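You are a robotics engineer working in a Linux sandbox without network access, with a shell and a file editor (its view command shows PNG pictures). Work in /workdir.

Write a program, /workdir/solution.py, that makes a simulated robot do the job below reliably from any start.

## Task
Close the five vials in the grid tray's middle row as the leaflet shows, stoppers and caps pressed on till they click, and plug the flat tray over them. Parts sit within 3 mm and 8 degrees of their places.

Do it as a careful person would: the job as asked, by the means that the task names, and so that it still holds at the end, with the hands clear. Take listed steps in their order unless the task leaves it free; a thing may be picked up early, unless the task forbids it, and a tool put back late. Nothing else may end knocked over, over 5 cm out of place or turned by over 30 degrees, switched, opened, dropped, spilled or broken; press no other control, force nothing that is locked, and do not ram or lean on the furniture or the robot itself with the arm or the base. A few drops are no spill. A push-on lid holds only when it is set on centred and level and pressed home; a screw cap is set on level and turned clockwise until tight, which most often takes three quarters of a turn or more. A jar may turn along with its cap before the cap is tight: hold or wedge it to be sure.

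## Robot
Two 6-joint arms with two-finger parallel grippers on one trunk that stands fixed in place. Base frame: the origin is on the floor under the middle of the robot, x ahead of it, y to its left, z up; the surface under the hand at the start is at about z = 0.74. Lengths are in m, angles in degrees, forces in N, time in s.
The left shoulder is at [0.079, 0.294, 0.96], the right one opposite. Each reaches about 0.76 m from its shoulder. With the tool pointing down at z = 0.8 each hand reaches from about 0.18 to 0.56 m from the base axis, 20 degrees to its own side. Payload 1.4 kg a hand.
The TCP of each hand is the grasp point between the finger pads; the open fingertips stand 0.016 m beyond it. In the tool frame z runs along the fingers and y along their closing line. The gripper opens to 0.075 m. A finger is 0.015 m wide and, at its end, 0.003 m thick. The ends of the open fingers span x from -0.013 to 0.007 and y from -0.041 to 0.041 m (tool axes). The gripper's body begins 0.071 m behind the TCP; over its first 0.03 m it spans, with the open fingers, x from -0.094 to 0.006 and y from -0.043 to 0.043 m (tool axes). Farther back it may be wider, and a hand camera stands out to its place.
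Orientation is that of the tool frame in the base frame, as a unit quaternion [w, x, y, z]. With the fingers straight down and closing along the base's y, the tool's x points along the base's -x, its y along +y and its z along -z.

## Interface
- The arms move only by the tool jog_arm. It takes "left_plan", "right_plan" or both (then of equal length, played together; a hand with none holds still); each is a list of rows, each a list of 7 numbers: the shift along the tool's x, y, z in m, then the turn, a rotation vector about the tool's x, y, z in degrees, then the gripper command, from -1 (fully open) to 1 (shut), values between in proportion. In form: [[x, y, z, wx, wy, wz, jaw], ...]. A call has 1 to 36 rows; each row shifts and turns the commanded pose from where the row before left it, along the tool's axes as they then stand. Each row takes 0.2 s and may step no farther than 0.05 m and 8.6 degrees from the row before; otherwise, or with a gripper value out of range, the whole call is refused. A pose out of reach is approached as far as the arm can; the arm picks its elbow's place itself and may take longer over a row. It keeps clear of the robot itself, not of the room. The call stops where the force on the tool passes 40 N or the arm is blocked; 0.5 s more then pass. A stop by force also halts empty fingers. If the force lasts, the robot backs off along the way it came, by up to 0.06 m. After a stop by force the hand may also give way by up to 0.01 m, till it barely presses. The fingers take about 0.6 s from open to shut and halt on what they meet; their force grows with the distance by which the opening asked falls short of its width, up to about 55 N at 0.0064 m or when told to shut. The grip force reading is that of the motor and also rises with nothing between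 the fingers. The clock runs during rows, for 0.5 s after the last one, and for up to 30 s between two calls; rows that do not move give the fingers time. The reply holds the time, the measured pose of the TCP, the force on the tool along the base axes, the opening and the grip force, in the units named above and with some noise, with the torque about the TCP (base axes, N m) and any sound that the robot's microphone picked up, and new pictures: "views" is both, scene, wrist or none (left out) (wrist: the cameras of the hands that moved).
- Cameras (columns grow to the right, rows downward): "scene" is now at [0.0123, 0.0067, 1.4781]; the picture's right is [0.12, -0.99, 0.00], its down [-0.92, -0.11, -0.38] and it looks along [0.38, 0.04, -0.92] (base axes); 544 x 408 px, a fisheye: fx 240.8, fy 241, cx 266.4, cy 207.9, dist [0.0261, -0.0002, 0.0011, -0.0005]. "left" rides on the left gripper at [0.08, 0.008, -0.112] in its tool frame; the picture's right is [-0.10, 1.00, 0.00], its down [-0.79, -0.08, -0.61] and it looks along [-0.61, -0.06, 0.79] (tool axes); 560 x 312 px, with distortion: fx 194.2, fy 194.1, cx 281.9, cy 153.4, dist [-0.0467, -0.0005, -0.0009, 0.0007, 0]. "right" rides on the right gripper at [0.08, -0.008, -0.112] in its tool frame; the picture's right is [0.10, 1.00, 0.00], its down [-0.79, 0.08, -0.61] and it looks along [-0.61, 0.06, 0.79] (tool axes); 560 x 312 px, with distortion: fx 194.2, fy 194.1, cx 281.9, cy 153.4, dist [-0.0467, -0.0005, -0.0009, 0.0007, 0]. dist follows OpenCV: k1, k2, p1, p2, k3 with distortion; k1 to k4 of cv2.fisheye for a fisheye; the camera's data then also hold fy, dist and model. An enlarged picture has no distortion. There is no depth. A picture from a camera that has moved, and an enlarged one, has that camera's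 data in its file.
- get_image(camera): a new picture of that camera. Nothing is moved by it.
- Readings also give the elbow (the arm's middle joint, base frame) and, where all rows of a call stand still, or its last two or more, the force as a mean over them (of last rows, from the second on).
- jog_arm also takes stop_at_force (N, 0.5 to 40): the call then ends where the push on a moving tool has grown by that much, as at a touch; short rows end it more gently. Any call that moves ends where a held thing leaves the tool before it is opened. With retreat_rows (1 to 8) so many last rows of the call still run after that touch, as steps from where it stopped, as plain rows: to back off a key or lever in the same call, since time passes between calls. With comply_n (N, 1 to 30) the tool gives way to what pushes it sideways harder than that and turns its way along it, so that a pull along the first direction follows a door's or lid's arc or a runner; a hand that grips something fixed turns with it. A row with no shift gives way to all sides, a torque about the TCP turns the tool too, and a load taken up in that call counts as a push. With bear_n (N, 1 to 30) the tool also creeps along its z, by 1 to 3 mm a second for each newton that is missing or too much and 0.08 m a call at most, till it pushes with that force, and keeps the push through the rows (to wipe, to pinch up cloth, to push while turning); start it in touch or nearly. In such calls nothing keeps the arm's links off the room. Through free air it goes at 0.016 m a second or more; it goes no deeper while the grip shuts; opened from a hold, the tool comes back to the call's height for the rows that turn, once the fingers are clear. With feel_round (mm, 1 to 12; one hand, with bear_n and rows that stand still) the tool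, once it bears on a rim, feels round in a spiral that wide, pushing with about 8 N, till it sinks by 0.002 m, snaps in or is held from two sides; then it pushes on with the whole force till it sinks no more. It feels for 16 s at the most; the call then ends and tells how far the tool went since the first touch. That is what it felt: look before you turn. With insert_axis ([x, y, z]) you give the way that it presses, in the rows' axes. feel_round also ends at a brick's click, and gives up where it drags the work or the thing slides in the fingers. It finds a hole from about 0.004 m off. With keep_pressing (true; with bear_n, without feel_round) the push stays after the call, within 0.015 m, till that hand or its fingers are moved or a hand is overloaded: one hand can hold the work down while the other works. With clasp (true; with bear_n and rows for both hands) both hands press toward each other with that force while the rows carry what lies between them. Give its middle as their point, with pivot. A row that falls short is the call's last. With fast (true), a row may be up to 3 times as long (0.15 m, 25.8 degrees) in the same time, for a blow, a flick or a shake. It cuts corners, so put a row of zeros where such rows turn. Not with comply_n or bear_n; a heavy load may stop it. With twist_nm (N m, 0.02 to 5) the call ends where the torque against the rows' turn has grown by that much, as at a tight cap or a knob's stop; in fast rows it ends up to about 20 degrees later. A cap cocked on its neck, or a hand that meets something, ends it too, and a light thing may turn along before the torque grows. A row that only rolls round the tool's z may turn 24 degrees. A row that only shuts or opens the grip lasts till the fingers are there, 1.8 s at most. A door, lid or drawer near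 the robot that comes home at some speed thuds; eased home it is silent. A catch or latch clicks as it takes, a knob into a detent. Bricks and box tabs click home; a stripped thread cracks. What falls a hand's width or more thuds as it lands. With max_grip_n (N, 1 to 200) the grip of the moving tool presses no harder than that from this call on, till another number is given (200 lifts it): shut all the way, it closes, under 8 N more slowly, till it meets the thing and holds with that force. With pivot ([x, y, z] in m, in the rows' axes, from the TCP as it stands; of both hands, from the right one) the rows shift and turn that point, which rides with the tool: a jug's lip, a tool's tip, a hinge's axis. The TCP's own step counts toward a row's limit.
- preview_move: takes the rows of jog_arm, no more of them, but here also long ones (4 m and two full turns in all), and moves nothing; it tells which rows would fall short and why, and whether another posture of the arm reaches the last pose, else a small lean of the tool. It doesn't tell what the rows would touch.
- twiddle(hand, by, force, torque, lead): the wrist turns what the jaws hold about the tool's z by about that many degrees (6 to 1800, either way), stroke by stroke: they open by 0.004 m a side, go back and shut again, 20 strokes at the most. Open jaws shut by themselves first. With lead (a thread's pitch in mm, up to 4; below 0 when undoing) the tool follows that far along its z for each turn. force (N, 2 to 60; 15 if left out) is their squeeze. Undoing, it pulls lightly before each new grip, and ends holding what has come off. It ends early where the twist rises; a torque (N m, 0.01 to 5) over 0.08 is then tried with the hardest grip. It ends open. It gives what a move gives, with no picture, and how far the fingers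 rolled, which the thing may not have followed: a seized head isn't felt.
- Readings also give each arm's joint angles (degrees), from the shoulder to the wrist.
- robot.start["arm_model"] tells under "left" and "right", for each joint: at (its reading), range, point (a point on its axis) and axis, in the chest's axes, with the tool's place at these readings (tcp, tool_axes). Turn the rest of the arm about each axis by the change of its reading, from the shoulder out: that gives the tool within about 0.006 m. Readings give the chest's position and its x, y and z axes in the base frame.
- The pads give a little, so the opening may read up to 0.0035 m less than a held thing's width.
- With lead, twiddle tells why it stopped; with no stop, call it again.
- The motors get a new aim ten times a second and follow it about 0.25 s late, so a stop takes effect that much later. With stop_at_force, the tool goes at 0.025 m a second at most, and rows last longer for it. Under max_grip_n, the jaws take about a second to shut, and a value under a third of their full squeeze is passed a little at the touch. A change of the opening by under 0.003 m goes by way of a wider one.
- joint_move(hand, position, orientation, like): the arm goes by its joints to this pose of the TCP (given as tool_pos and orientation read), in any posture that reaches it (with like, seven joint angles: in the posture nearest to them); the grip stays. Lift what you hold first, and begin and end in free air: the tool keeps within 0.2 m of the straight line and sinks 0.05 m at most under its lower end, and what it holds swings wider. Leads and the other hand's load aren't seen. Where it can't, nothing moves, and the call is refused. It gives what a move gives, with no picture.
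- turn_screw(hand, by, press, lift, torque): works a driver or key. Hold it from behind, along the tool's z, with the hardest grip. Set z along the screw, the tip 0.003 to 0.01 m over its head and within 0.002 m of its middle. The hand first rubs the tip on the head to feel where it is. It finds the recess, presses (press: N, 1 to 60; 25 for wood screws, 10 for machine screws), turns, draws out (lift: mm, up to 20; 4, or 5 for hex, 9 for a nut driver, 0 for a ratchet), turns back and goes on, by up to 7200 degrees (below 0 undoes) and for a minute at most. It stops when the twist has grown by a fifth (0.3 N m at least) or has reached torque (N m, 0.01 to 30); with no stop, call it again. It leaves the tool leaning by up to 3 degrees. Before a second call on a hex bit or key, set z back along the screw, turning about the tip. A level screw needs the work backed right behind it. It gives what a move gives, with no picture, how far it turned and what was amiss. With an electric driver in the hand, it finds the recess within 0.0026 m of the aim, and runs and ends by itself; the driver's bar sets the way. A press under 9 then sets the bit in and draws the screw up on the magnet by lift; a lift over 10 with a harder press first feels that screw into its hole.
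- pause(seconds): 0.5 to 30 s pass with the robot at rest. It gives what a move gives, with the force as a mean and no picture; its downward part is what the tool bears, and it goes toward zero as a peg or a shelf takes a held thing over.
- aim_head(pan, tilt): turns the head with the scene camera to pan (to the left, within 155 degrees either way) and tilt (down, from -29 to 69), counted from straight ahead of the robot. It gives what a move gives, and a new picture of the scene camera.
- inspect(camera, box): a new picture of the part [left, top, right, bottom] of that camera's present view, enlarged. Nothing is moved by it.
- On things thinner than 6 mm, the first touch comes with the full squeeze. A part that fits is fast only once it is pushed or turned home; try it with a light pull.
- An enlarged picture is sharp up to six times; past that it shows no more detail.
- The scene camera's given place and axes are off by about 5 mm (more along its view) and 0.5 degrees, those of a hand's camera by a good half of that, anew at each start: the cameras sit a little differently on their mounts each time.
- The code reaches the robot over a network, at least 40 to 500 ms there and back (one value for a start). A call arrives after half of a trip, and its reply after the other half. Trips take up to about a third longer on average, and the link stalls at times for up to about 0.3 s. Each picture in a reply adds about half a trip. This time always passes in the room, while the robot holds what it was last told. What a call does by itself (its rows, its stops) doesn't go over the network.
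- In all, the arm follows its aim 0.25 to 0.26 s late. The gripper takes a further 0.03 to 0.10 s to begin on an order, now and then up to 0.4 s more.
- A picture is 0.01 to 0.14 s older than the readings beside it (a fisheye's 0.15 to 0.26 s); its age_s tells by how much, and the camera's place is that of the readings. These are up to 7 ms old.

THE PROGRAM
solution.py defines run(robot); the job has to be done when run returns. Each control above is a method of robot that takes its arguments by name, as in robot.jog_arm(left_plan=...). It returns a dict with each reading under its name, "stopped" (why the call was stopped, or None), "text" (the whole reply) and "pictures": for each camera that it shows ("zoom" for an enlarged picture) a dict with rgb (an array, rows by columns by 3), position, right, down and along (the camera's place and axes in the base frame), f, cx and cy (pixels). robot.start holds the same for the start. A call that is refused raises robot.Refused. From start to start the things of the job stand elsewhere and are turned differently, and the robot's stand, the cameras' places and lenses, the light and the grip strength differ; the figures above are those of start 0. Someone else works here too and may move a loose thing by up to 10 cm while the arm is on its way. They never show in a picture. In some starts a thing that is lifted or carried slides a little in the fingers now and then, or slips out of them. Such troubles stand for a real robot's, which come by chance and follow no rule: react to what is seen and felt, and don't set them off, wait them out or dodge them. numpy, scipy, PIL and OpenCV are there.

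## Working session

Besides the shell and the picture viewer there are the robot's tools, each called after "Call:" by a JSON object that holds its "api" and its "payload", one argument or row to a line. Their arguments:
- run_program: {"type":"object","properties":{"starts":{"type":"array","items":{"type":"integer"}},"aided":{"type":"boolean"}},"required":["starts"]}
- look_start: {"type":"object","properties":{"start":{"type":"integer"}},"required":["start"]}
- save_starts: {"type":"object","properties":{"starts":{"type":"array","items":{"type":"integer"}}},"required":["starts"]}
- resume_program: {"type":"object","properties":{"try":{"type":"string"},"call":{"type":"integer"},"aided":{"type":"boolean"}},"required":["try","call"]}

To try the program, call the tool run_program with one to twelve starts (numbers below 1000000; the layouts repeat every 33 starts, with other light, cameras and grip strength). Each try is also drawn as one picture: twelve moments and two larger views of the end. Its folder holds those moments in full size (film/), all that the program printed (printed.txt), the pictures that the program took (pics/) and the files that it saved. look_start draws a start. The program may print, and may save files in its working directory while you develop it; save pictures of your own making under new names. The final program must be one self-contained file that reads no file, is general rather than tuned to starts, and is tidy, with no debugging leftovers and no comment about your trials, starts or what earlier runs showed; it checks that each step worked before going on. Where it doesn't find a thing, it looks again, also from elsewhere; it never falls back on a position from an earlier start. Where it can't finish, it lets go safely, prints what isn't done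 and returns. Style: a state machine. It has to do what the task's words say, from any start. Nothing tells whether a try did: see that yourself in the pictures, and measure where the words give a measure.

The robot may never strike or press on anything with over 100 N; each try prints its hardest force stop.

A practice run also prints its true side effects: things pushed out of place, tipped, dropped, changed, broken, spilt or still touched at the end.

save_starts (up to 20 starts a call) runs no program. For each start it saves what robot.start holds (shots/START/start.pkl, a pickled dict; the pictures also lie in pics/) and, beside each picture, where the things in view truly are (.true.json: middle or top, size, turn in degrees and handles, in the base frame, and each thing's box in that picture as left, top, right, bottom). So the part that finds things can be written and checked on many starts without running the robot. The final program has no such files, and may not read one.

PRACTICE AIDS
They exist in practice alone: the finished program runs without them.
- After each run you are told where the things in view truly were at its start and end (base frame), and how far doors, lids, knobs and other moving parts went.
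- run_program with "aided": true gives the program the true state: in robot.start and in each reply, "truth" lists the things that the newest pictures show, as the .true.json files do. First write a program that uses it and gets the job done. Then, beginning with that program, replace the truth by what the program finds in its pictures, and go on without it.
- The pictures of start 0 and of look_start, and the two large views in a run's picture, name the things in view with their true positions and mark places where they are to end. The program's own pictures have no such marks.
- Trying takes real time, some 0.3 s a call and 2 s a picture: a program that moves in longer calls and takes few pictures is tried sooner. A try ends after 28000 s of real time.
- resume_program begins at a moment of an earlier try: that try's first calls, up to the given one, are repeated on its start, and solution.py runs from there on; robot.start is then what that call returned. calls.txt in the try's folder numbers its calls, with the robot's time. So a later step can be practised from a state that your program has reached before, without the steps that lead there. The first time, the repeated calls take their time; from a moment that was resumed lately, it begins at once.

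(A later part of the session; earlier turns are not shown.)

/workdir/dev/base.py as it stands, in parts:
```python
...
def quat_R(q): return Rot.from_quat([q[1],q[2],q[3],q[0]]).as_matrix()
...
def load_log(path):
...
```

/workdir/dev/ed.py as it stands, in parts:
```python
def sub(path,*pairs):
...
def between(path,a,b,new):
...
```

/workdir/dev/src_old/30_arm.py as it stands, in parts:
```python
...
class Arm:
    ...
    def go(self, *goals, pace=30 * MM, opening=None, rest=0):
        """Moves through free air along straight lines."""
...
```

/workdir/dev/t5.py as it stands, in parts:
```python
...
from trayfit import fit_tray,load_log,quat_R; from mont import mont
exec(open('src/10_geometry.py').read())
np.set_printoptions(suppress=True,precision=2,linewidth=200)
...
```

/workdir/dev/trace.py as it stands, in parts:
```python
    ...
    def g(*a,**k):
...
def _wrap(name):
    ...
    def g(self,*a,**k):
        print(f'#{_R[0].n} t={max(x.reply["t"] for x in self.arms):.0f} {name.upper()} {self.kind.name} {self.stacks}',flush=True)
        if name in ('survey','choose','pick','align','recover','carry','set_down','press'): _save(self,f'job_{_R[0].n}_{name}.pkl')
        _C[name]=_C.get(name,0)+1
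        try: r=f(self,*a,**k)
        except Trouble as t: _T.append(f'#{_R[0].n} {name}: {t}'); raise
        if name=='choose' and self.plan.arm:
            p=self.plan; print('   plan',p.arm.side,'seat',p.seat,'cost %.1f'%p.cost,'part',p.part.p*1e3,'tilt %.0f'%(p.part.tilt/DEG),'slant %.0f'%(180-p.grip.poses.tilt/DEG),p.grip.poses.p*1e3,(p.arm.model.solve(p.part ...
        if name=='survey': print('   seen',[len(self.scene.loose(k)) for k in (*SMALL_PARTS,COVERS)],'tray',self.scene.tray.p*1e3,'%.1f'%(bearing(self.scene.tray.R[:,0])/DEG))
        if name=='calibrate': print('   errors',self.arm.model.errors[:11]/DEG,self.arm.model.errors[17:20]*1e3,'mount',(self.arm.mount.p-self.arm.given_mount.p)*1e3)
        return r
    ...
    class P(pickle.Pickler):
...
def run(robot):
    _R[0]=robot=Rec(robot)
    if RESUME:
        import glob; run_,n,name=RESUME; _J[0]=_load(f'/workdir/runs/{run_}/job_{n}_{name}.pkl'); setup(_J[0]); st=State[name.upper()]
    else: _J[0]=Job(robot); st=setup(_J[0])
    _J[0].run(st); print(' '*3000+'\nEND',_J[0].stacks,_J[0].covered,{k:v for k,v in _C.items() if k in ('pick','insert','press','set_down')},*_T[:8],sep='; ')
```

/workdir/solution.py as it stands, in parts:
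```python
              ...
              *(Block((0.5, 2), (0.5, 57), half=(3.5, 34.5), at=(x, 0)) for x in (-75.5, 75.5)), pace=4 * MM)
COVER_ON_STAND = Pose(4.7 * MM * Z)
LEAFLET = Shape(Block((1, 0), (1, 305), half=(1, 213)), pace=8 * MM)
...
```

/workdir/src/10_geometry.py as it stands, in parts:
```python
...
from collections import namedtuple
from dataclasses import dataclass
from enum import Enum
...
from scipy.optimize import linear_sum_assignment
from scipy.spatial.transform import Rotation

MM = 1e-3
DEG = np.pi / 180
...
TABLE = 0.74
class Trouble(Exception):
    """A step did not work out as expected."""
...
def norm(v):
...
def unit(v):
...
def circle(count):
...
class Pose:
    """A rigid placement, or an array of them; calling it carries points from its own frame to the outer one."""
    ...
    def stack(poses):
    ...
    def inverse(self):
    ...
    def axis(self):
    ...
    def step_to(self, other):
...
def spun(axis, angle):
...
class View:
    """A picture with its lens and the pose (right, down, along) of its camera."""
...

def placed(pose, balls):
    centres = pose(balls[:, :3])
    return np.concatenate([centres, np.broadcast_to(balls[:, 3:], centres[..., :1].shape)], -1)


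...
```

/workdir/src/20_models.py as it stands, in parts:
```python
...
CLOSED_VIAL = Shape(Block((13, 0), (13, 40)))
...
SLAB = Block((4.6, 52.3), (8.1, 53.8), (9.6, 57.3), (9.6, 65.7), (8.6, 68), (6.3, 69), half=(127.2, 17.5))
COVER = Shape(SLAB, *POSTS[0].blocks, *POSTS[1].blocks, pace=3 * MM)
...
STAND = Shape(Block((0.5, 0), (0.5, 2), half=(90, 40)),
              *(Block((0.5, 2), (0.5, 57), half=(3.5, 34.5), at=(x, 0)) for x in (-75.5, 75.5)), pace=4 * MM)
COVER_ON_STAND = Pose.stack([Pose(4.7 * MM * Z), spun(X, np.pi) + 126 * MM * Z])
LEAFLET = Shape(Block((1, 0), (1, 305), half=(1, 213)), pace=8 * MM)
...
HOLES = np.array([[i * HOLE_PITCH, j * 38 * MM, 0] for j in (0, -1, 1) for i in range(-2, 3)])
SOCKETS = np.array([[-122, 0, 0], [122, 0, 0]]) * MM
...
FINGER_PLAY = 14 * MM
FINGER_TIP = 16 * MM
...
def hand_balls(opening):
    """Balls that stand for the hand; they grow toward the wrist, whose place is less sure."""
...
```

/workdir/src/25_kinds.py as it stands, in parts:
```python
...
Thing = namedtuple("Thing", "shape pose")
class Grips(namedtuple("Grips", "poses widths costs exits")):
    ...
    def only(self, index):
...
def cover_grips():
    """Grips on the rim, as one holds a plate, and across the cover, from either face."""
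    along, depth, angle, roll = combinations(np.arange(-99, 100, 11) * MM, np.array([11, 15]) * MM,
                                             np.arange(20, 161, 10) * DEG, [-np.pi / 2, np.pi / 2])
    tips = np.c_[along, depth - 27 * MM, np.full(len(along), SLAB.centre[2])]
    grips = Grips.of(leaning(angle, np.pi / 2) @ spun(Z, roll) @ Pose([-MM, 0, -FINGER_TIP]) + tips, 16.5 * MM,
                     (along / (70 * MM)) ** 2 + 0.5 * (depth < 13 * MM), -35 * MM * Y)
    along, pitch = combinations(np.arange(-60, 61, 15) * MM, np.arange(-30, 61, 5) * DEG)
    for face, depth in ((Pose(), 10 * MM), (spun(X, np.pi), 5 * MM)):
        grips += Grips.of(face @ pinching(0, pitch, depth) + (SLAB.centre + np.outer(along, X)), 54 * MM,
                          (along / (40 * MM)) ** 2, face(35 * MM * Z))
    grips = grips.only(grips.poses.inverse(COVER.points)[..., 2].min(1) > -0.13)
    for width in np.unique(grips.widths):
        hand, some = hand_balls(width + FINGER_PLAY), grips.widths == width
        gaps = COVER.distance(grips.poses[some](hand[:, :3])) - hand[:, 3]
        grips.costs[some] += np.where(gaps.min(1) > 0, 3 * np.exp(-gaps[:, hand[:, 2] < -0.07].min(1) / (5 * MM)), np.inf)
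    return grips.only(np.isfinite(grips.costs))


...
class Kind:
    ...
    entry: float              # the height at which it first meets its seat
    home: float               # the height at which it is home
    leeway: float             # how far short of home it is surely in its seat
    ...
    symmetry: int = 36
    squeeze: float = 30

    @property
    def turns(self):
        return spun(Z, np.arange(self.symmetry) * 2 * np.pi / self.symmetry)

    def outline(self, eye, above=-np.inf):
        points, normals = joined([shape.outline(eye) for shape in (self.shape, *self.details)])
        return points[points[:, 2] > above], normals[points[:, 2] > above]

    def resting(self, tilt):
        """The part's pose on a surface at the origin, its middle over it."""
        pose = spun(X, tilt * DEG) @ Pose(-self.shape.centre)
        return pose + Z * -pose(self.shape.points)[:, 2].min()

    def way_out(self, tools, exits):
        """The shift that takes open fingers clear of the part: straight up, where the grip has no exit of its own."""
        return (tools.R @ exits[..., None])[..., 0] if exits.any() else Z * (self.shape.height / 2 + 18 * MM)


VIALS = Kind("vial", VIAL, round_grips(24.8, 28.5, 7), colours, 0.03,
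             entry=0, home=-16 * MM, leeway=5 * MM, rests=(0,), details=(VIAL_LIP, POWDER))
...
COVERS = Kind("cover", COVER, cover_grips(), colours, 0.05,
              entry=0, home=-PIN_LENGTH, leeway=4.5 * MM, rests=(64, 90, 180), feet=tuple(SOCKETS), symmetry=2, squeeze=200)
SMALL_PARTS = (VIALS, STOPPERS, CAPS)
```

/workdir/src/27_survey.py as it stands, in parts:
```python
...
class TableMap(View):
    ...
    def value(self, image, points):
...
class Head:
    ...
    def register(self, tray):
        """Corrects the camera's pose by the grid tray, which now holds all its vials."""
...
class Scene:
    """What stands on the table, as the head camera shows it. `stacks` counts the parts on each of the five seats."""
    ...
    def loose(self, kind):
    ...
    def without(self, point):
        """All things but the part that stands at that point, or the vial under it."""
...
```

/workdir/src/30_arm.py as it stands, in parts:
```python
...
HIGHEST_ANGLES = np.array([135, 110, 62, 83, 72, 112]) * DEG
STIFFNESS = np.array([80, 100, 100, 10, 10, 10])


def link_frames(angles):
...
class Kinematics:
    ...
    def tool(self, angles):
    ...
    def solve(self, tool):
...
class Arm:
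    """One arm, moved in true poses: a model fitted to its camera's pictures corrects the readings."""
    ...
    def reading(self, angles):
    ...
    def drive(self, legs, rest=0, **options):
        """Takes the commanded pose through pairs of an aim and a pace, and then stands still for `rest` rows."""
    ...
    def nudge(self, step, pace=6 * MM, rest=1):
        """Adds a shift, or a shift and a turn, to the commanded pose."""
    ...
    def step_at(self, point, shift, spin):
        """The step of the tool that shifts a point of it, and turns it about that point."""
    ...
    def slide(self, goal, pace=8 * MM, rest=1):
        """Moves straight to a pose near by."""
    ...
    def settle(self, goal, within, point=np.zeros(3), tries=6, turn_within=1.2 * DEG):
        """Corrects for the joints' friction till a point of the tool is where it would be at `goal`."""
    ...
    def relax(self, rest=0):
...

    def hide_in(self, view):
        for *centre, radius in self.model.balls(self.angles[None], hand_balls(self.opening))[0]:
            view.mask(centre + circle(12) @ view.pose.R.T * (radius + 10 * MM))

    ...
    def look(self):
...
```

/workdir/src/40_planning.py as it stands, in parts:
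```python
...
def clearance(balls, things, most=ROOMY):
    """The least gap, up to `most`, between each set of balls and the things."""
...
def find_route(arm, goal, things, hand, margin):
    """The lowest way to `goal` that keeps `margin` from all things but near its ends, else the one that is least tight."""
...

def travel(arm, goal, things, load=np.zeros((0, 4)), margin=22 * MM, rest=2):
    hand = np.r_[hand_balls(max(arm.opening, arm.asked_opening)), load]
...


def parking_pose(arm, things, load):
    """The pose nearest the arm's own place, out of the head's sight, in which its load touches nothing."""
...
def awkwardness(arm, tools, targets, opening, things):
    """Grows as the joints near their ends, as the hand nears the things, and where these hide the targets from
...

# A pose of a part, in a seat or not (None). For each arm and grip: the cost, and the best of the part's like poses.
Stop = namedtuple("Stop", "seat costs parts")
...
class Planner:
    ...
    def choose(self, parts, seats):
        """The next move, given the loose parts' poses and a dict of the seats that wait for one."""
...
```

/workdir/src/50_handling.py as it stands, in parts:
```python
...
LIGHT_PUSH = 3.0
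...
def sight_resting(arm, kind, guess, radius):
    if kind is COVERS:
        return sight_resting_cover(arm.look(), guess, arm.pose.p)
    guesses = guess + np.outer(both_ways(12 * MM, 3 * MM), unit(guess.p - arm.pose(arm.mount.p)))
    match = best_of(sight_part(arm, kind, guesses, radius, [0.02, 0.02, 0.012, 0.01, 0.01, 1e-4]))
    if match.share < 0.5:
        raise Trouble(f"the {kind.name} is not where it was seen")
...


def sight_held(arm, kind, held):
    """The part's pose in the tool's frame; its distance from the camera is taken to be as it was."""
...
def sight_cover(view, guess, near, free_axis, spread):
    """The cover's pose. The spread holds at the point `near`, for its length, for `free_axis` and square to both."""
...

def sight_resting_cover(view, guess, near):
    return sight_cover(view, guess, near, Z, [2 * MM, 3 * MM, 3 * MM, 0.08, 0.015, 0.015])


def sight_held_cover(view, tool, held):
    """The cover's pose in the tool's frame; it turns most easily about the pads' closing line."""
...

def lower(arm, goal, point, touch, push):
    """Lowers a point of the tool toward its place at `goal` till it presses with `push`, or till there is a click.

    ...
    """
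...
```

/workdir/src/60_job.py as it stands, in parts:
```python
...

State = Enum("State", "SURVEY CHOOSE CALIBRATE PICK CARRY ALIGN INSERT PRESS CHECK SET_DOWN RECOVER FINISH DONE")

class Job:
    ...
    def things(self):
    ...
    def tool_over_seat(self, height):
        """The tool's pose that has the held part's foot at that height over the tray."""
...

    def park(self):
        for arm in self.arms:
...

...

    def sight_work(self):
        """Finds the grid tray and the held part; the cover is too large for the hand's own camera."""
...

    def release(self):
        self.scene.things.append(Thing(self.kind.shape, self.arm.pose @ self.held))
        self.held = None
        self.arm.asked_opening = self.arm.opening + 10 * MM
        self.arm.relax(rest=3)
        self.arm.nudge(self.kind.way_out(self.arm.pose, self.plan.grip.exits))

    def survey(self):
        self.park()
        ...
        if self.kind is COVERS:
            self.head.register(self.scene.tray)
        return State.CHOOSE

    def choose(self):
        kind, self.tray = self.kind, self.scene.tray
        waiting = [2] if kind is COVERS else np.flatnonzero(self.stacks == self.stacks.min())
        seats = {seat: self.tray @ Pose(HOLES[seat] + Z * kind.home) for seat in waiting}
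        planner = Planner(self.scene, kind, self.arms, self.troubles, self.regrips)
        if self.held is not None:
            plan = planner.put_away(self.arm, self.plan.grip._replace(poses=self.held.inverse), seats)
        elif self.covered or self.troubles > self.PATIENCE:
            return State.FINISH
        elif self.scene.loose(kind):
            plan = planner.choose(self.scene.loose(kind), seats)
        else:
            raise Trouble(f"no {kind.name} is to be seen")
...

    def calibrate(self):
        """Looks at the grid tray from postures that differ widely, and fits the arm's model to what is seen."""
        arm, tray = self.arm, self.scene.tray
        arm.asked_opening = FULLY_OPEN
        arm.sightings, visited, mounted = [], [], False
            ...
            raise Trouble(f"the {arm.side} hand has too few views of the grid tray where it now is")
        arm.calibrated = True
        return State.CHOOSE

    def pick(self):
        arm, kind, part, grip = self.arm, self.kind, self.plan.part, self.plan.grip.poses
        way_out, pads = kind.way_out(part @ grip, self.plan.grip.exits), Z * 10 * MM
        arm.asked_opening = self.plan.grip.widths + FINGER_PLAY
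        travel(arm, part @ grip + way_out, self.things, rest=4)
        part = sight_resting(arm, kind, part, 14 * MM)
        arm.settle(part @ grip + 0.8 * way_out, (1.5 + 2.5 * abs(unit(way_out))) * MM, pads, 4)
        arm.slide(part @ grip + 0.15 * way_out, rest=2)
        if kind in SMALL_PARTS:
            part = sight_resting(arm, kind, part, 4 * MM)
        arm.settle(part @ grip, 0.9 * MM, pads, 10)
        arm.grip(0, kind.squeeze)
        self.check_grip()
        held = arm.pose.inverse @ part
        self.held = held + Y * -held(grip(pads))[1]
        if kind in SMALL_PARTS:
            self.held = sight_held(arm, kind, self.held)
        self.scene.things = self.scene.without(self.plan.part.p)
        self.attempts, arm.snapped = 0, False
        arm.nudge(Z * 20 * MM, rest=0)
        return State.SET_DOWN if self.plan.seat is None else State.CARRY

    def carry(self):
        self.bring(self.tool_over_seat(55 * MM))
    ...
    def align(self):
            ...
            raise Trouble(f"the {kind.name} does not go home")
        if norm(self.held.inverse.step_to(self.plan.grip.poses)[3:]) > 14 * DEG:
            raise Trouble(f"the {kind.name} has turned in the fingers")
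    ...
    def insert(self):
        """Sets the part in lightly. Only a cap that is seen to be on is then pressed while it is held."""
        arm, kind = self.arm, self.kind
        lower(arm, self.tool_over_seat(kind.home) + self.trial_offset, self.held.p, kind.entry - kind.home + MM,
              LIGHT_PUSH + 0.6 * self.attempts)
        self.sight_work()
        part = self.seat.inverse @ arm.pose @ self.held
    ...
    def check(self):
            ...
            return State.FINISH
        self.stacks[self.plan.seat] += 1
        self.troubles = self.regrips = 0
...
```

```bash
cd /workdir && for s in 3 1; do grep -v "learn\|^ *$\|SURVEY\|CHOOSE\|seen\| tray \|errors\|CALIB\|ALIGN\|INSERT" runs/022_start$s/printed.txt | sed -E 's/lower (.*)((\([^)]*\) P?){3}turn)/lower ..\2/' | cut -c1-200 | tail -n +3; done
```

```text
#39 t=88 PICK cover [3 3 3 3 3]
    #42 cover [-2.7  1.7 -5.3] [-0.8  0.2  0.1] tilt 2.8 1.0 176 [11.8 -5.  -1.4] 3 1.0
#56 t=125 SET_DOWN cover [3 3 3 3 3]
    #58 cover [ 1.5 -1.5 -0.9] [-1.3  0.6 -0.4] tilt 3.0 0.75 126 [14.8 -2.7 -1.5] 2 0.4
    lower ..(2.0 0.7 0.7|2) (2.8 0.5 0.0|3) (3.0 0.2 -0.5|6) turn 1.3 w 54.0
   plan right seat None cost 11.3 part [ 617.1 -187.1  744.6] tilt 1 slant 90 [ 35.1 -25.4  60.7] [ -4.  74.   4. -78.  65. -89.] [-25.  30.  35.  26.  31.  88.]
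#81 t=154 PICK cover [3 3 3 3 3]
    #84 cover [-2.9  2.2 -1.3] [-0.7  0.5  0.6] tilt 1.2 0.76 195 [13.9 -5.2 -1.2] 0 0.8
#91 t=184 SET_DOWN cover [3 3 3 3 3]
    #94 cover [0.5 2.5 5.6] [-4.1  1.4 -0.1] tilt 91.4 0.82 96 [14.1 -4.9  7.3] 90 0.4
    lower ..(0.5 0.1 2.0|4) (-0.4 0.5 0.9|6) (-1.2 0.5 0.6|7) turn 1.3 w 15.7
   plan right seat 2 cost 2.0 part [ 433.3 -382.1  771.2] tilt 91 slant 90 [-23.8 -27.9  60.7] [-11.  20.  35.  33.   9. -76.] [ 48.  77. -11. -66. -56.  92.]
#114 t=218 PICK cover [3 3 3 3 3]
    #116 cover [ 2.1  0.7 -2.1] [0.7 1.4 1.4] tilt 89.3 1.0 179 [12.5 -8.6  2.5] 90 0.1
#124 t=241 CARRY cover [3 3 3 3 3]
    #127 cover [ 2.  -3.1 -2. ] [-0.6  2.8 -0.6] tilt 6.1 0.82 191 [13.  -3.7  0.1] 5 0.0
    #129 cover [ 1.7 -3.8 -1.8] [-0.4  2.8 -0.3] tilt 1.2 0.87 199 [11.9 -3.3  1.9] 2 0.6
    #132 cover [ 2.3 -5.2 -1.5] [-0.5  2.6 -0.6] tilt 0.2 0.92 209 [12.4 -4.3  0.9] 2 0.4
    lower ..(0.3 0.3 9.9|6) (-0.2 0.1 9.3|6) (-0.1 0.2 9.0|9) turn 2.0 w 15.8
    #143 cover [ 4.7 -5.9 -0.3] [-0.4  1.6 -0.3] tilt 3.2 0.91 204 [13.3 -3.5  0.3] 4 1.1
    #146 cover [ 1.1 -3.9 -2.3] [-0.5  2.2  0.3] tilt 0.7 0.87 198 [12.2 -3.7  1.6] 1 0.5
    #152 cover [ 2.2 -4.  -1.4] [-0.7  2.2 -0. ] tilt 0.6 0.88 203 [12.6 -3.9  0.4] 1 0.3
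    lower ..(0.8 0.7 3.8|6) (0.5 0.7 3.9|6) (0.2 0.4 3.6|8) turn 3.9 w 15.7
    #168 cover [ 3.4 -3.8  0. ] [-0.2  1.4 -0.3] tilt 4.2 0.91 203 [13.4 -4.2  0.3] 5 0.3
    #171 cover [ 1.  -3.6 -2.4] [-0.3  2.2  0. ] tilt 1.0 0.82 186 [11.6 -3.7  0.9] 1 1.1
    #179 cover [ 2.2 -3.6 -1.3] [-0.6  2.1 -0.3] tilt 0.3 0.91 206 [12.9 -4.   0.9] 2 0.7
    lower ..(-0.9 -0.7 4.6|4) (-0.5 -1.3 3.4|6) P(0.7 -0.7 2.2|8) turn 2.3 w 15.7
    #192 cover [ 4.3 -3.   0.6] [ 0.1  0.3 -0.3] tilt 4.1 0.83 184 [14.2 -3.6  0.4] 4 0.6
    #195 cover [ 0.9 -3.2 -2.4] [-0.5  2.  -0.1] tilt 1.6 0.85 194 [12.2 -3.6  1.5] 1 0.8
    #203 cover [ 1.8 -3.7 -1.7] [-0.5  2.1 -0.2] tilt 0.0 0.91 206 [12.8 -4.2  0.4] 2 0.5
    lower ..(0.7 0.7 9.6|7) P(-0.4 0.3 8.8|2) (0.9 0.0 8.4|9) turn 1.6 w 15.7
    #215 cover [ 4.  -3.9 -0.1] [-0.5  1.2 -0.2] tilt 2.4 0.9 202 [13.9 -3.7  0.3] 4 0.8
    #218 cover [ 2.5 -6.6 -1.9] [-0.6  2.  -0.2] tilt 0.9 0.84 191 [11.4 -4.3  1.9] 1 0.9
    #226 cover [ 2.3 -6.1 -1.8] [-0.6  2.1 -0.1] tilt 0.6 0.81 186 [11.5 -4.6  1.8] 2 0.6
    lower ..(0.7 0.8 8.4|7) P(0.3 0.4 7.4|7) P(-0.9 -0.0 6.5|11) turn 2.1 w 15.7
    #239 cover [ 6.5 -4.6  1. ] [-0.2  0.6 -0. ] tilt 3.1 0.92 208 [14.  -3.2 -0.5] 4 1.0
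    #242 cover [ 3.  -5.5 -2.1] [-0.4  1.6  0.2] tilt 1.1 0.81 185 [11.8 -3.6  1.3] 1 1.2
    #249 cover [ 2.5 -3.9 -1.3] [-0.7  1.8 -0.1] tilt 0.6 0.9 207 [12.3 -4.   0.6] 2 0.6
    lower ..(-0.1 -0.3 -1.8|8) P(0.0 -0.1 -3.2|10) P(0.1 -0.0 -4.0|13) turn 2.7 w 15.8
    #269 cover [ 5.9 -2.3  1.6] [ 0.  -0.2  0.3] tilt 4.3 0.9 200 [14.9 -3.3 -1.1] 4 0.7
#271 t=399 CHECK cover [3 3 3 3 3]
    #274 cover [-1.3  0.2 -0.6] [0.3 1.2 0.3] tilt 1.2 0.89 225 [13.4 -3.4  0.6] 0 0.3
#274 t=411 FINISH cover [3 3 3 3 3]
[3 3 3 3 3]
END; [3 3 3 3 3]; True; {'pick': 3, 'set_down': 2, 'insert': 6}
#35 t=65 PICK cover [3 3 3 3 3]
    #37 cover [-0.8  3.3 -2.4] [ 0.3  0.8 -0.4] tilt 89.8 0.94 170 [-5.3  1.2 -1.4] 90 0.2
#43 t=85 SET_DOWN cover [3 3 3 3 3]
    #45 cover [ 0.4 -1.5  0.2] [ 0.3  0.  -0.3] tilt 89.7 0.91 118 [-4.6  2.  -0.2] 89 -0.1
    lower ..(2.8 -0.1 -3.2|2) (2.8 0.1 -3.9|5) (2.8 -0.2 -4.3|11) turn 2.1 w 15.8
   plan right seat 2 cost 2.2 part [ 428.7 -275.9  769.4] tilt 90 slant 90 [-23.  -28.   60.7] [-10.  33.  15.  45.   0.  54.] [ 46.  74.   0. -70. -44. -89.]
#69 t=113 PICK cover [3 3 3 3 3]
    #71 cover [ 0.5  2.7 -2.8] [ 0.7 -0.2  0.7] tilt 90.3 0.97 153 [-4.3  0.8 -0.6] 90 0.6
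#79 t=132 CARRY cover [3 3 3 3 3]
    #82 cover [-5.9  0.1 -1.6] [-0.2  3.4  0.2] tilt 4.8 0.82 163 [-5.6  1.1  0.2] 2 0.8
    #84 cover [-3.9 -0.8 -1.2] [-0.1  0.9  0.3] tilt 2.5 0.97 189 [-4.7  1.3  0.5] 4 0.3
    #89 cover [-4.4 -2.8 -1.2] [-0.2  0.9  0.1] tilt 0.3 0.94 181 [-5.3  1.   1.6] 1 -0.2
    lower ..(0.9 0.4 9.4|5) (0.1 -0.7 8.9|3) (0.3 -1.0 8.5|7) turn 1.8 w 15.7
    #100 cover [-3.7 -2.  -0.1] [-0.1  0.5 -0.1] tilt 2.3 0.93 183 [-4.9  1.5  1. ] 3 -0.3
    #103 cover [-5.3 -1.5 -1.6] [-0.1  1.   0.3] tilt 0.6 0.95 183 [-5.4  1.   2. ] 1 0.4
    #109 cover [-4.2 -1.6 -1. ] [-0.1  0.9  0.3] tilt 0.3 0.94 183 [-5.4  1.5  0.9] 1 0.3
    lower ..(0.4 0.4 6.2|4) (0.5 0.5 4.4|5) P(0.5 0.1 3.6|7) turn 3.0 w 15.7
    #122 cover [-3.8 -1.1 -0.3] [ 0.1  0.5 -0. ] tilt 3.2 0.92 183 [-4.7  1.5  0.7] 4 -0.1
    #125 cover [-4.8 -1.3 -1.9] [-0.   1.   0.2] tilt 0.5 0.94 182 [-5.7  1.7  1.2] 1 0.0
    #132 cover [-3.7 -2.6 -1.5] [-0.1  1.2 -0. ] tilt 0.4 0.95 186 [-5.7  1.7  1.1] 1 -0.0
    lower ..(0.1 0.0 0.6|2) (-0.1 -1.0 -1.1|5) (0.3 -1.1 -1.1|7) turn 2.0 w 15.7
    #149 cover [-2.9 -1.4 -0.4] [-0.   0.1  0.2] tilt 2.7 0.92 182 [-4.3  1.   0.3] 3 0.2
#151 t=202 CHECK cover [3 3 3 3 3]
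    #154 cover [ 0.3 -0.2  1. ] [ 0.  -8.2 -0. ] tilt 8.2 0.94 217 [-4.2  1.2  0.9] 9 0.0
#154 t=214 PRESS cover [3 3 3 3 3]
    lower ..(3.0 1.9 -2.4|10) P(2.4 1.5 -3.3|12) P(3.1 1.4 -3.9|16) turn 6.2 w 3.2
#176 t=243 CHECK cover [3 3 3 3 3]
    #179 cover [-1.4 -0.2 -0.4] [-0.2  0.6 -0.1] tilt 0.6 0.92 227 [-4.6  1.3  0.9] 0 -0.1
#179 t=252 FINISH cover [3 3 3 3 3]
[3 3 3 3 3]
END; [3 3 3 3 3]; True; {'pick': 2, 'set_down': 1, 'insert': 3, 'press': 1}
```

```bash
cd /workdir; python3 - <<'E'
import sys; sys.path.insert(0,'dev')
from env import *
for run,a,b in (('022_start1',146,152),('022_start3',267,272),('022_start16',113,120)):
  L=load_log('runs/'+run); P0=None
  for i in range(a,b):
    n,k,r=L[i]; t=next((t for t in r.get('truth') or [] if 'cover tray' in t['name']),None)
    if n!='jog_arm': continue
    s='right' if 'right_plan' in k else 'left'; P=Pose(r[s+'_tool_pos'],quat_R(r[s+'_orientation'])); P0=P if P0 is None else P0
    print(run[9:],i,len(k[s+'_plan']),P0.step_to(P)*np.r_[[1e3]*3,[1/DEG]*3],r[s+'_gripper_width'],r[s+'_ft_force'],t and (t['centre'],t.get('tilt')))
E
```

```text
1 146 1 [0. 0. 0. 0. 0. 0.] 0.0157 [-0.1, 0.0, 2.0] ([0.568, -0.024, 0.793], 3)
1 147 1 [ 0.4 -0.5 -1.9 -0.5  0.2  0.1] 0.0157 [-2.2, -1.7, 5.4] ([0.568, -0.024, 0.792], 3)
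1 148 1 [ 0.6 -0.3 -2.  -0.6 -0.1  0. ] 0.0157 [-4.8, -3.6, 6.9] ([0.568, -0.024, 0.792], 3)
1 150 4 [ 3.4 -1.9 -0.5 -0.5 -0.7 -0.2] 0.0255 [-2.9, -1.2, 4.8] ([0.569, -0.024, 0.792], 1)
1 151 7 [-33.4  -2.1  -7.4  -0.9  -0.4   0.1] 0.0255 [2.5, 2.8, -6.4] ([0.565, -0.024, 0.792], 9)
3 267 2 [0. 0. 0. 0. 0. 0.] 0.0157 [-5.8, -3.5, 9.5] ([0.594, 0.072, 0.792], 4)
3 268 2 [-0.2  0.  -1.   0.  -0.3 -0.1] 0.0158 [-6.2, -5.2, 13.2] ([0.594, 0.072, 0.792], 4)
3 270 6 [-0.9  2.3  3.5  0.9 -0.9  0.1] 0.0255 [-2.8, -3.8, 3.5] ([0.596, 0.072, 0.791], 0)
3 271 7 [-33.4   1.   -0.4   1.2  -1.2   0.2] 0.0255 [4.5, 2.8, -3.1] ([0.596, 0.072, 0.791], 0)
16 113 1 [0. 0. 0. 0. 0. 0.] 0.0156 [-8.3, -8.8, 5.7] ([0.637, 0.008, 0.792], 3)
16 114 1 [-0.1 -0.4 -0.9  0.   0.   0. ] 0.0156 [-7.0, -6.0, 6.7] ([0.637, 0.008, 0.792], 3)
16 115 1 [-0.4  0.2 -1.3  0.1 -0.3 -0. ] 0.0156 [-8.1, -7.2, 6.8] ([0.637, 0.008, 0.792], 4)
16 116 1 [-0.5  0.1 -1.5  0.  -0.6 -0.1] 0.0156 [-8.2, -7.5, 7.8] ([0.637, 0.008, 0.792], 4)
16 118 4 [ 1.6 -0.4  0.8  0.4 -0.9 -0.3] 0.0257 [-2.1, -2.0, -1.1] ([0.639, 0.008, 0.792], 0)
16 119 7 [-32.1  -1.9  -4.    0.1  -0.5  -0.1] 0.0257 [6.3, 5.8, -8.1] ([0.639, 0.008, 0.791], 0)
```

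```bash
cd /workdir && export OMP_NUM_THREADS=1 OPENBLAS_NUM_THREADS=1 && python3 - <<'E'
import sys; sys.path.insert(0,'dev')
from ed import *
sub('src/10_geometry.py','from scipy.spatial.transform','from scipy.spatial.distance import cdist\nfrom scipy.spatial.transform',
'def placed(pose, balls):','''class Cloud:
    """A body made of balls, given as rows (x, y, z, radius)."""

    def __init__(self, balls):
        self.centres, self.radii = balls[:, :3], balls[:, 3]
        self.points = np.r_[self.centres - balls[:, 3:], self.centres + balls[:, 3:]]

    def distance(self, points):
        return (cdist(points.reshape(-1, 3), self.centres) - self.radii).min(1).reshape(points.shape[:-1])


def placed(pose, balls):''')
sub('src/20_models.py',"COVER_ON_STAND = Pose.stack([Pose(4.7 * MM * Z), spun(X, np.pi) + 126 * MM * Z])","COVER_ON_STAND = Pose(4.7 * MM * Z)")
sub('src/25_kinds.py',"(along / (70 * MM)) ** 2 + 0.5 * (depth < 13 * MM)","1.5 + (along / (70 * MM)) ** 2 + 0.5 * (depth < 13 * MM)",
"return (tools.R @ exits[..., None])[..., 0] if exits.any() else Z * (self.shape.height / 2 + 18 * MM)","return (tools.R @ exits[..., None])[..., 0] + Z * (4 * MM if exits.any() else self.shape.height / 2 + 18 * MM)")
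sub('src/30_arm.py','''    def hide_in(self, view):
''','''    def body(self, tool, opening, load=NO_LOAD):
        """The hand, its load and the forearm, as a thing in the other arm's way."""
        balls = self.model.balls(self.model.solve(tool[None]), np.r_[hand_balls(opening) + [0, 0, 0, 6 * MM], load])
        return Thing(Cloud(balls[0]), Pose())

    def hide_in(self, view):
''',"STIFFNESS = np.array([80, 100, 100, 10, 10, 10])\n","STIFFNESS = np.array([80, 100, 100, 10, 10, 10])\nNO_LOAD = np.zeros((0, 4))\n")
sub('src/40_planning.py',"load=np.zeros((0, 4))","load=NO_LOAD")
between('src/40_planning.py','# A pose of a part, in a seat',None,'''# A pose of a part, and where that is. For each arm and grip: the cost, and the best of the part's like poses.
Stop = namedtuple("Stop", "place costs parts")
# Who takes the part, from where and how; then where it goes: to a seat, given by its number, or to one of two others.
Plan = namedtuple("Plan", "cost arm part grip target place")
ON_TABLE, IN_THE_AIR = "table", "air"
NO_PLAN = Plan(np.inf, None, None, None, None, None)


class Planner:
    """Chooses arm and grip for parts of one kind; where no single grip will do, by way of the table or the other hand."""
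    EASY = 7.0

    def __init__(self, scene, kind, seats, arms, troubles, regrips):
        self.scene, self.kind, self.seats, self.arms, self.grips = scene, kind, seats, arms, kind.grips
        self.random, self.noise, self.regrip_cost = np.random.default_rng(troubles), 0.5 * troubles, 3.0 + regrips

    def stop(self, pose, things, place=ON_TABLE, allowed=True):
        grips, parts = self.grips, pose @ self.kind.turns
        tools = parts[None] @ grips.poses[:, None]
        tips, way_out = tools(FINGER_TIP * Z), self.kind.way_out(tools, grips.exits[:, None])
        costs = np.where(allowed, self.noise * self.random.random((len(self.arms), len(grips.poses), len(parts))), np.inf)
        for (arm, own), each, width in itertools.product(zip(self.arms, costs), (tools, tools + way_out), np.unique(grips.widths)):
            some = np.isfinite(own) & (grips.widths == width)[:, None]
            own[some] += awkwardness(arm, each[some], tips[some], width + FINGER_PLAY, things) / 2
        return Stop(place, costs.min(2), parts[costs.argmin(2)])

    def seat_stops(self):
        poses = self.scene.tray @ Pose(HOLES + Z * self.kind.home)
        return [self.stop(poses[seat], self.scene.without(poses.p[seat]), seat) for seat in self.seats]

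    def offer(self, arm, part, grip, things):
        """The stop at which the other arm takes the part from this one."""
        body = arm.body(part @ grip.poses, grip.widths + FINGER_PLAY)
        return self.stop(part, things + [body], IN_THE_AIR, [[[each is not arm]] for each in self.arms])

    def leg(self, take, give, onward=0.0):
        """The best plan in which one arm keeps one grip."""
        costs = take.costs + self.grips.costs + give.costs + onward
        best = arm, grip = np.unravel_index(costs.argmin(), costs.shape)
        return Plan(costs[best], self.arms[arm], take.parts[best], self.grips.only(grip), give.parts[best], give.place)

    def free_places(self, things):
        """Random poses in which the part could lie on the table; for the cover, also poses on its stand."""
        count, chart, rests = 3000, self.scene.map, Pose.stack([self.kind.resting(tilt) for tilt in self.kind.rests])
        poses = spun(Z, self.random.uniform(0, 2 * np.pi, count)) @ rests[self.random.integers(len(rests), size=count)]
        poses += self.random.uniform([0.25, -0.4, TABLE], [0.62, 0.4, TABLE], (count, 3))
        balls = placed(poses, self.kind.shape.balls)
        on_table = chart.value(cv2.erode(chart.top, np.ones((61, 61))), balls[..., :3] * [1, 1, 0] + Z * TABLE).all(1)
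        stands = [pose @ COVER_ON_STAND for shape, pose in things if shape is STAND and self.kind is COVERS]
        return [*poses[on_table][clearance(balls[on_table], things, 20 * MM) >= 20 * MM][:60],
                *(pose @ Pose(X * self.random.uniform(-15, 15) * MM) for pose in stands)]

    def hand_overs(self, take, onward, things):
        """Plans that hold the cover out for the other hand, in random poses between the arms."""
        for *middle, yaw, roll in self.random.uniform([0.33, -0.1, 0.88, 0, 0], [0.5, 0.1, 0.98, 7, 7], (60, 5)):
            pose = spun(Z, yaw) @ spun(X, roll) @ Pose(-SLAB.centre) + middle
            plan = self.leg(take, self.stop(pose, things, IN_THE_AIR, np.isfinite(take.costs)[..., None]))
            if np.isfinite(plan.cost) and clearance(placed(pose[None], COVER.balls), things) > 40 * MM:
                offer = self.offer(plan.arm, plan.target, plan.grip, things)
                yield plan._replace(cost=plan.cost + self.regrip_cost + (offer.costs + self.grips.costs + onward).min())

    def first_leg(self, plan, take, give, things):
        """The given plan or, if that is awkward and they are better, the first of several legs."""
        stops = []
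        for patience in range(5):
            if plan.cost < self.EASY + 2.5 * patience:
                break
            stops += [self.stop(pose, things) for pose in self.free_places(things)]
            costs, onward = np.reshape([stop.costs for stop in stops], (-1, *give.costs.shape)), give.costs
            for _ in range(3):
                values = (costs + self.grips.costs + onward).min((1, 2), initial=100) + self.regrip_cost
                onward = np.minimum(onward, (costs + values[:, None, None]).min(0, initial=np.inf))
            others = self.hand_overs(take, onward, things) if self.kind is COVERS and take.place else ()
            plan = min([plan, *map(partial(self.leg, take), stops, values), *others], key=lambda each: each.cost)
        if not np.isfinite(plan.cost):
            raise Trouble(f"no way is found to move the {self.kind.name}")
        return plan

    def fetch(self, parts):
        """The next move, given the loose parts' poses."""
        takes, gives = [self.stop(pose, self.scene.without(pose.p)) for pose in parts], self.seat_stops()
        plans = [[self.leg(take, give) for give in gives] for take in takes]
        costs = np.array([[plan.cost for plan in row] for row in plans]).clip(0, 2 * self.EASY)
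        costs += [[min(take.costs.min(), 20) / 100] for take in takes]
        part, seat = min(zip(*linear_sum_assignment(costs)), key=costs.__getitem__)
        return self.first_leg(plans[part][seat], takes[part], gives[seat], self.scene.without(parts[part].p))

    def take_over(self, arm, grip):
        """The other arm's move with the part that this one holds out."""
        take, give = self.offer(arm, arm.pose @ grip.poses.inverse, grip, self.scene.things), self.seat_stops()[0]
        return self.first_leg(self.leg(take, give), take, give, self.scene.things)

    def put_away(self, arm, grip):
        """Where to set down the part that the arm holds with that grip."""
        self.grips += grip.only(None)
        give = self.seat_stops()[0]
        take = Stop(None, np.full(give.costs.shape, np.inf), give.parts)
        take.costs[self.arms.index(arm), -1] = 0
        return self.first_leg(NO_PLAN, take, give, self.scene.things)
''')
sub('src/50_handling.py','''    if kind is COVERS:
        return sight_resting_cover(arm.look(), guess, arm.pose.p)
''','''    if kind is COVERS:
        return sight_cover(arm.look(), guess, arm.pose.p, Z, [2 * MM, 3 * MM, 3 * MM, 0.08, 0.02, 0.02])
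''','''def sight_resting_cover(view, guess, near):
    return sight_cover(view, guess, near, Z, [2 * MM, 3 * MM, 3 * MM, 0.08, 0.015, 0.015])


''','','''    if kind is COVERS:
        return sight_held_cover(arm.look(), arm.pose, held)
''','''    if kind is COVERS:
        with suppress(Trouble):
            held = sight_held_cover(arm.look(), arm.pose, held)
        return held
''')
sub('src/10_geometry.py','from dataclasses','from contextlib import suppress\nfrom dataclasses')
between('src/50_handling.py','def lower(',None,'''def is_held(arm, grip):
    return -5 * MM < arm.opening - grip.widths < 3 * MM


def grasp(kind, plan, things):
    """Closes the fingers on a part, guided by the hand's camera; gives the part's pose in the tool's frame."""
    arm, part, grip, pads = plan.arm, plan.part, plan.grip.poses, Z * 10 * MM
    way_out = kind.way_out(part @ grip, plan.grip.exits)
    arm.asked_opening = plan.grip.widths + FINGER_PLAY
    travel(arm, part @ grip + way_out, things, rest=4)
    part = sight_resting(arm, kind, part, 14 * MM)
    try:
        arm.settle(part @ grip + 0.8 * way_out, (1.5 + 2.5 * abs(unit(way_out))) * MM, pads, 4)
        arm.slide(part @ grip + 0.15 * way_out, rest=2)
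        if kind in SMALL_PARTS:
            part = sight_resting(arm, kind, part, 4 * MM)
        arm.settle(part @ grip, kind.precision, pads, 10)
        arm.grip(0, kind.squeeze)
        if not is_held(arm, plan.grip):
            raise Trouble(f"the fingers have not closed on the {kind.name}")
    except Trouble:
        let_go(arm, kind, plan.grip)
        raise
    held = arm.pose.inverse @ part
    held += Y * -held(grip(pads))[1]
    return sight_held(arm, kind, held) if kind in SMALL_PARTS else held


def let_go(arm, kind, grip):
    arm.asked_opening = max(arm.opening + 8 * MM, grip.widths + FINGER_PLAY - 4 * MM * (kind in SMALL_PARTS))
    arm.relax(rest=3)
    arm.nudge(kind.way_out(arm.pose, grip.exits))


def lower(arm, goal, point, touch, push):
    """Lowers a point of the tool toward its place at `goal` till it presses with `push`, or till there is a click.

    More than `touch` above that place it should be in free air, so the force that is read there is the joints' friction.
    A level hand gives way at the wrist, and is steered back.
    """
    friction, steering = 2.0, 0.3 * Z if goal.axis[2] < -0.3 else 0.4
    for _ in range(45):
        miss = goal(point) - arm.pose(point)
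        free = -miss[2] > touch
        if free:
            friction = np.clip(arm.force[2], friction, 4)
        load = arm.force[2] - friction
        if arm.snapped or load > push + 3 * free or miss[2] > 12 * MM:
            return
        step = arm.give(point, -Z) if load > LIGHT_PUSH else np.r_[-2 * MM * Z, 0, 0, 0]
        arm.nudge(step + arm.step_at(point, 0.5 * miss * [1, 1, 0], steering * arm.pose.step_to(goal)[3:]), rest=0)


def work_in(arm, goal, point):
    """Stirs pins that rest in their funnels till they sink."""
    for _ in range(3):
        if (arm.pose(point) - goal(point))[2] > 2 * MM:
            arm.drive([(arm.aim + shift, 6 * MM) for shift in (*circle(8) * 4 * MM, 0 * X)])
            lower(arm, goal + (arm.pose(point) - goal(point)) * [1, 1, 0], point, np.inf, LIGHT_PUSH + 1)
''')
sub('src/25_kinds.py',"    squeeze: float = 30\n","    squeeze: float = 30\n    precision: float = 0.9 * MM\n","feet=tuple(SOCKETS), symmetry=2, squeeze=200)","feet=tuple(SOCKETS),\n              symmetry=2, squeeze=200, precision=1.5 * MM)")
J='src/60_job.py'
sub(J,"PICK CARRY","PICK HAND_OVER CARRY")
between(J,'    def park(self):','    def sight_work','''    def around(self, arm):
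        """All that may be in that arm's way."""
        return self.things + [other.body(other.pose, other.opening, self.load if self.holds(other) else NO_LOAD)
                              for other in self.arms if other is not arm]

    def holds(self, arm):
        return self.held is not None and arm is self.arm

    def adopt(self, plan):
        self.plan, self.tray = plan, self.scene.tray
        self.home = self.tray.inverse @ plan.target
        self.attempts, plan.arm.snapped = 0, False

    def park(self):
        for arm in sorted(self.arms, key=self.holds):
            if self.holds(arm):
                self.bring(parking_pose(arm, self.things, self.load))
            elif norm(arm.pose.p - arm.park.p) > 0.04:
                travel(arm, arm.park, self.around(arm))

    def bring(self, tool):
        travel(self.arm, tool, self.things, self.load)
        self.check_grip()

    def check_grip(self):
        if self.arm.opening < 2 * MM:
            self.held = None
            raise Trouble(f"the {self.kind.name} has slipped out of the fingers")

''')
between(J,'    def release(self):','    def survey','''    def release(self):
        self.scene.things.append(Thing(self.kind.shape, self.arm.pose @ self.held))
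        self.held = None
        let_go(self.arm, self.kind, self.plan.grip)

''')
between(J,'    def choose(self):','    def calibrate','''    def choose(self):
        if self.held is not None:
            self.adopt(self.planner.put_away(self.arm, self.true_grip))
            return State.SET_DOWN
        if self.troubles > self.PATIENCE:
            return State.FINISH
        if not self.scene.loose(self.kind):
            raise Trouble(f"no {self.kind.name} is to be seen")
        self.adopt(self.planner.fetch(self.scene.loose(self.kind)))
        return State.PICK

''')
sub(J,'''            self.head.register(self.scene.tray)
        return State.CHOOSE''','''            self.head.register(self.scene.tray)
        return State.CHOOSE if all(arm.calibrated for arm in self.arms) else State.CALIBRATE''',
"        arm, tray = self.arm, self.scene.tray\n","        arm, tray = next(arm for arm in self.arms if not arm.calibrated), self.scene.tray\n",
'''        arm.calibrated = True
        return State.CHOOSE''','''        arm.calibrated = True
        return State.CHOOSE if arm is self.arms[-1] else State.CALIBRATE''',
'''    @property
    def load(self):''','''    @property
    def planner(self):
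        seats = [2] if self.kind is COVERS else np.flatnonzero(self.stacks == self.stacks.min())
        return Planner(self.scene, self.kind, seats, self.arms, self.troubles, self.regrips)

    @property
    def onward(self):
        """The state that takes the held part where the plan has it go."""
        return {ON_TABLE: State.SET_DOWN, IN_THE_AIR: State.HAND_OVER}.get(self.plan.place, State.CARRY)

    @property
    def true_grip(self):
        return self.plan.grip._replace(poses=self.held.inverse)

    @property
    def load(self):''',
'''        if norm(self.held.inverse.step_to(self.plan.grip.poses)[3:]) > 14 * DEG:''','''        if norm(self.held.inverse.step_to(self.plan.grip.poses)[3:]) > 14 * DEG or not is_held(arm, self.plan.grip):''',
'''        lower(arm, self.tool_over_seat(kind.home) + self.trial_offset, self.held.p, kind.entry - kind.home + MM,
              LIGHT_PUSH + 0.6 * self.attempts)
''','''        goal = self.tool_over_seat(kind.home) + self.trial_offset
        lower(arm, goal, self.held.p, kind.entry - kind.home + MM, LIGHT_PUSH + 0.6 * self.attempts)
        if kind is COVERS:
            work_in(arm, goal, self.held.p)
''',"self.stacks[self.plan.seat]","self.stacks[self.plan.place]")
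between(J,'    def pick(self):','    def carry','''    def pick(self):
        self.held = grasp(self.kind, self.plan, self.things)
        self.scene.things = self.scene.without(self.plan.part.p)
        self.arm.nudge(Z * 20 * MM, rest=0)
        return self.onward

    def hand_over(self):
        """Holds the cover out, and lets go of it once the other hand has it."""
        giver, grip = self.arm, self.plan.grip
        self.bring(self.plan.target @ self.held.inverse)
        self.held = sight_held(giver, self.kind, self.held)
        giver.settle(self.plan.target @ self.held.inverse, 5 * MM, turn_within=2 * DEG)
        plan = self.planner.take_over(giver, self.true_grip)
        self.held = grasp(self.kind, plan, self.around(plan.arm))
        self.adopt(plan)
        let_go(giver, self.kind, grip)
        travel(giver, giver.park, self.around(giver))
        self.regrips += 1
        return self.onward

''')
sub('dev/trace.py',"if name=='choose' and self.plan.arm:","if name in ('choose','hand_over') and self.plan.arm:","'seat',p.seat,","'seat',p.place,","('survey','choose','pick',","('survey','choose','pick','hand_over',","('pick','insert','press','set_down')","('pick','hand_over','insert','press','set_down')")
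E
cat > dev/t11.py <<'E'
"""offline planner: t11.py s|c|cu RUNS  (s: all small parts from the first survey; c: the cover; u: put upside down)"""
from env import *
import time,pickle
from multiprocessing import Pool
class R: pass
def surveys(L):
    return [[View(L[i][2]['pictures']['scene'])]+[View(r['pictures']['zoom']) for n,k,r in L[i+1:i+7]] for i in range(len(L)) if L[i][0]=='aim_head' and L[i+1][0]=='inspect' and i<20]
def gname(g): return {165:'rim',540:'width'}[round(g.widths*1e4)]
def one(run):
    L=load_log('runs/'+run.split('/')[-1]); R.start=L[0][2]; o=[]
    S=Scene(surveys(L)[0],np.zeros(5)); A=[Arm(R,h) for h in ('left','right')]
    o.append(f'{run.split("/")[-1]} tray {S.tray.p[:2]*1e3}')
    for kind in SMALL_PARTS:
        seats=list(range(5)); out=[]; t0=time.time(); n=0
        while seats and 's' in sys.argv[1] and n<4:
            p=Planner(S,kind,seats,A,0,n).fetch(S.loose(kind))
            out.append(f'{p.arm.side[0]}{p.place}:{p.cost:.1f}/{180-p.grip.poses.tilt/DEG:.0f}')
            S.things=S.without(p.part.p)
            if p.place==ON_TABLE: S.things.append(Thing(kind.shape,p.target)); n+=1
            else:
                seats.remove(p.place); n=0
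                if kind is VIALS: S.things.append(Thing(CLOSED_VIAL,S.tray@Pose(HOLES[p.place])))
        S.things=[t for t in S.things if t.shape is not kind.shape]
        if out: o.append(' '.join(['   ',kind.name,*out,str(round(time.time()-t0,1))]))
    if 'c' in sys.argv[1]:
        S.things=[t for t in S.things if t.shape is not CLOSED_VIAL]+[Thing(CLOSED_VIAL,S.tray@Pose(h)) for h in HOLES[:5]]; p=NO_PLAN
        for i in range(4):
            t0=time.time(); P=Planner(S,COVERS,[2],A,0,i)
            try: p=P.take_over(p.arm,p.grip) if p.place==IN_THE_AIR else P.fetch(S.loose(COVERS))
            except Trouble: o.append('    NONE'); break
            S.things=S.without(p.part.p); a=p.arm; a.read=a.reading(a.model.solve(p.part@p.grip.poses+Z*.02))
            try: route=len(find_route(a,p.target@p.grip.poses+Z*.05*(p.place!=IN_THE_AIR),S.things,np.r_[hand_balls(p.grip.widths),placed(p.grip.poses.inverse,COVER.balls)],.022))
            except Trouble as t: route=t
            q=lambda t:' '.join(str(int(x)) for x in p.arm.model.solve(t@p.grip.poses)/DEG)
            o.append(f'    {p.arm.side[0]} {p.cost:.1f} {p.part.tilt/DEG:.0f}->{p.target.tilt/DEG:.0f} {p.place} {gname(p.grip)} {p.grip.poses(Z*.012)[0]*1e3:.0f} [{q(p.part)}] [{q(p.target)}] {time.time()-t0:.0f}s {route}')
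            if p.place==2: break
            if p.place==ON_TABLE: S.things+=[Thing(COVER,p.target)]
            a.read=a.reading(a.model.solve(p.target@p.grip.poses))
    return '\n'.join(o)
if __name__=='__main__':
    with Pool(2) as P:
        for r in P.imap(one,sys.argv[2:]): print(r,flush=True)
E
python3 dev/t11.py c runs/005_start{0,1,2,3,8,9,10,14,16} 2>&1 | cut -c1-170
```

```text
005_start0 tray [512.5 -28.9]
    r 8.7 179->161 air width -15 [-8 52 -9 14 4 -6] [42 26 -6 35 13 13] 14s 33
    l 4.7 161->0 2 rim 67 [-2 13 48 -35 -46 -68] [-59 76 -10 -66 57 90] 0s 38
005_start1 tray [565.1 -22.5]
    r 6.0 89->14 air rim 13 [-10 50 -9 9 15 -19] [32 27 32 -47 42 -90] 8s 33
    l 1.2 14->0 2 width -27 [-12 11 20 14 -41 19] [-19 62 -37 37 -50 58] 0s 12
005_start2 tray [613.2  18. ]
    r 7.9 0->41 air width 1 [2 53 -22 22 -1 1] [21 38 -23 51 48 -5] 15s 29
    l 4.5 41->0 2 rim 67 [-55 10 21 8 11 79] [-47 81 -23 -59 47 90] 0s 17
005_start3 tray [610.3  69. ]
    r 11.5 3->27 air width 2 [2 65 -44 34 29 -40] [24 0 32 12 19 19] 16s 21
    l 6.8 27->0 2 rim 67 [-59 2 48 -25 -6 93] [-44 75 -8 -68 46 90] 1s 33
005_start8 tray [610.1  76.5]
    NONE
005_start9 tray [510.5 -90.6]
    r 8.4 165->104 air width -15 [-23 32 30 -8 6 -36] [18 42 20 -42 57 64] 8s 32
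    l 4.2 104->0 2 rim 66 [-26 47 -37 55 4 -45] [-60 82 -27 -57 51 90] 0s 29
005_start10 tray [634.  -71.5]
    r 9.3 2->68 air width 31 [-6 48 -16 30 -3 7] [26 25 33 -39 18 73] 8s 24
    l 5.5 68->0 2 rim 66 [-27 25 -10 59 -19 -15] [-49 93 -51 -43 63 -90] 0s 30
005_start14 tray [597.6 -17.4]
    l 4.0 2->0 2 rim 23 [-47 82 -20 -63 -37 92] [-48 78 -15 -64 48 90] 0s 30
005_start16 tray [646.7   5.5]
    r 7.3 90->0 2 rim -99 [14 65 -46 50 -8 22] [47 84 -31 -54 -61 89] 7s 37
```

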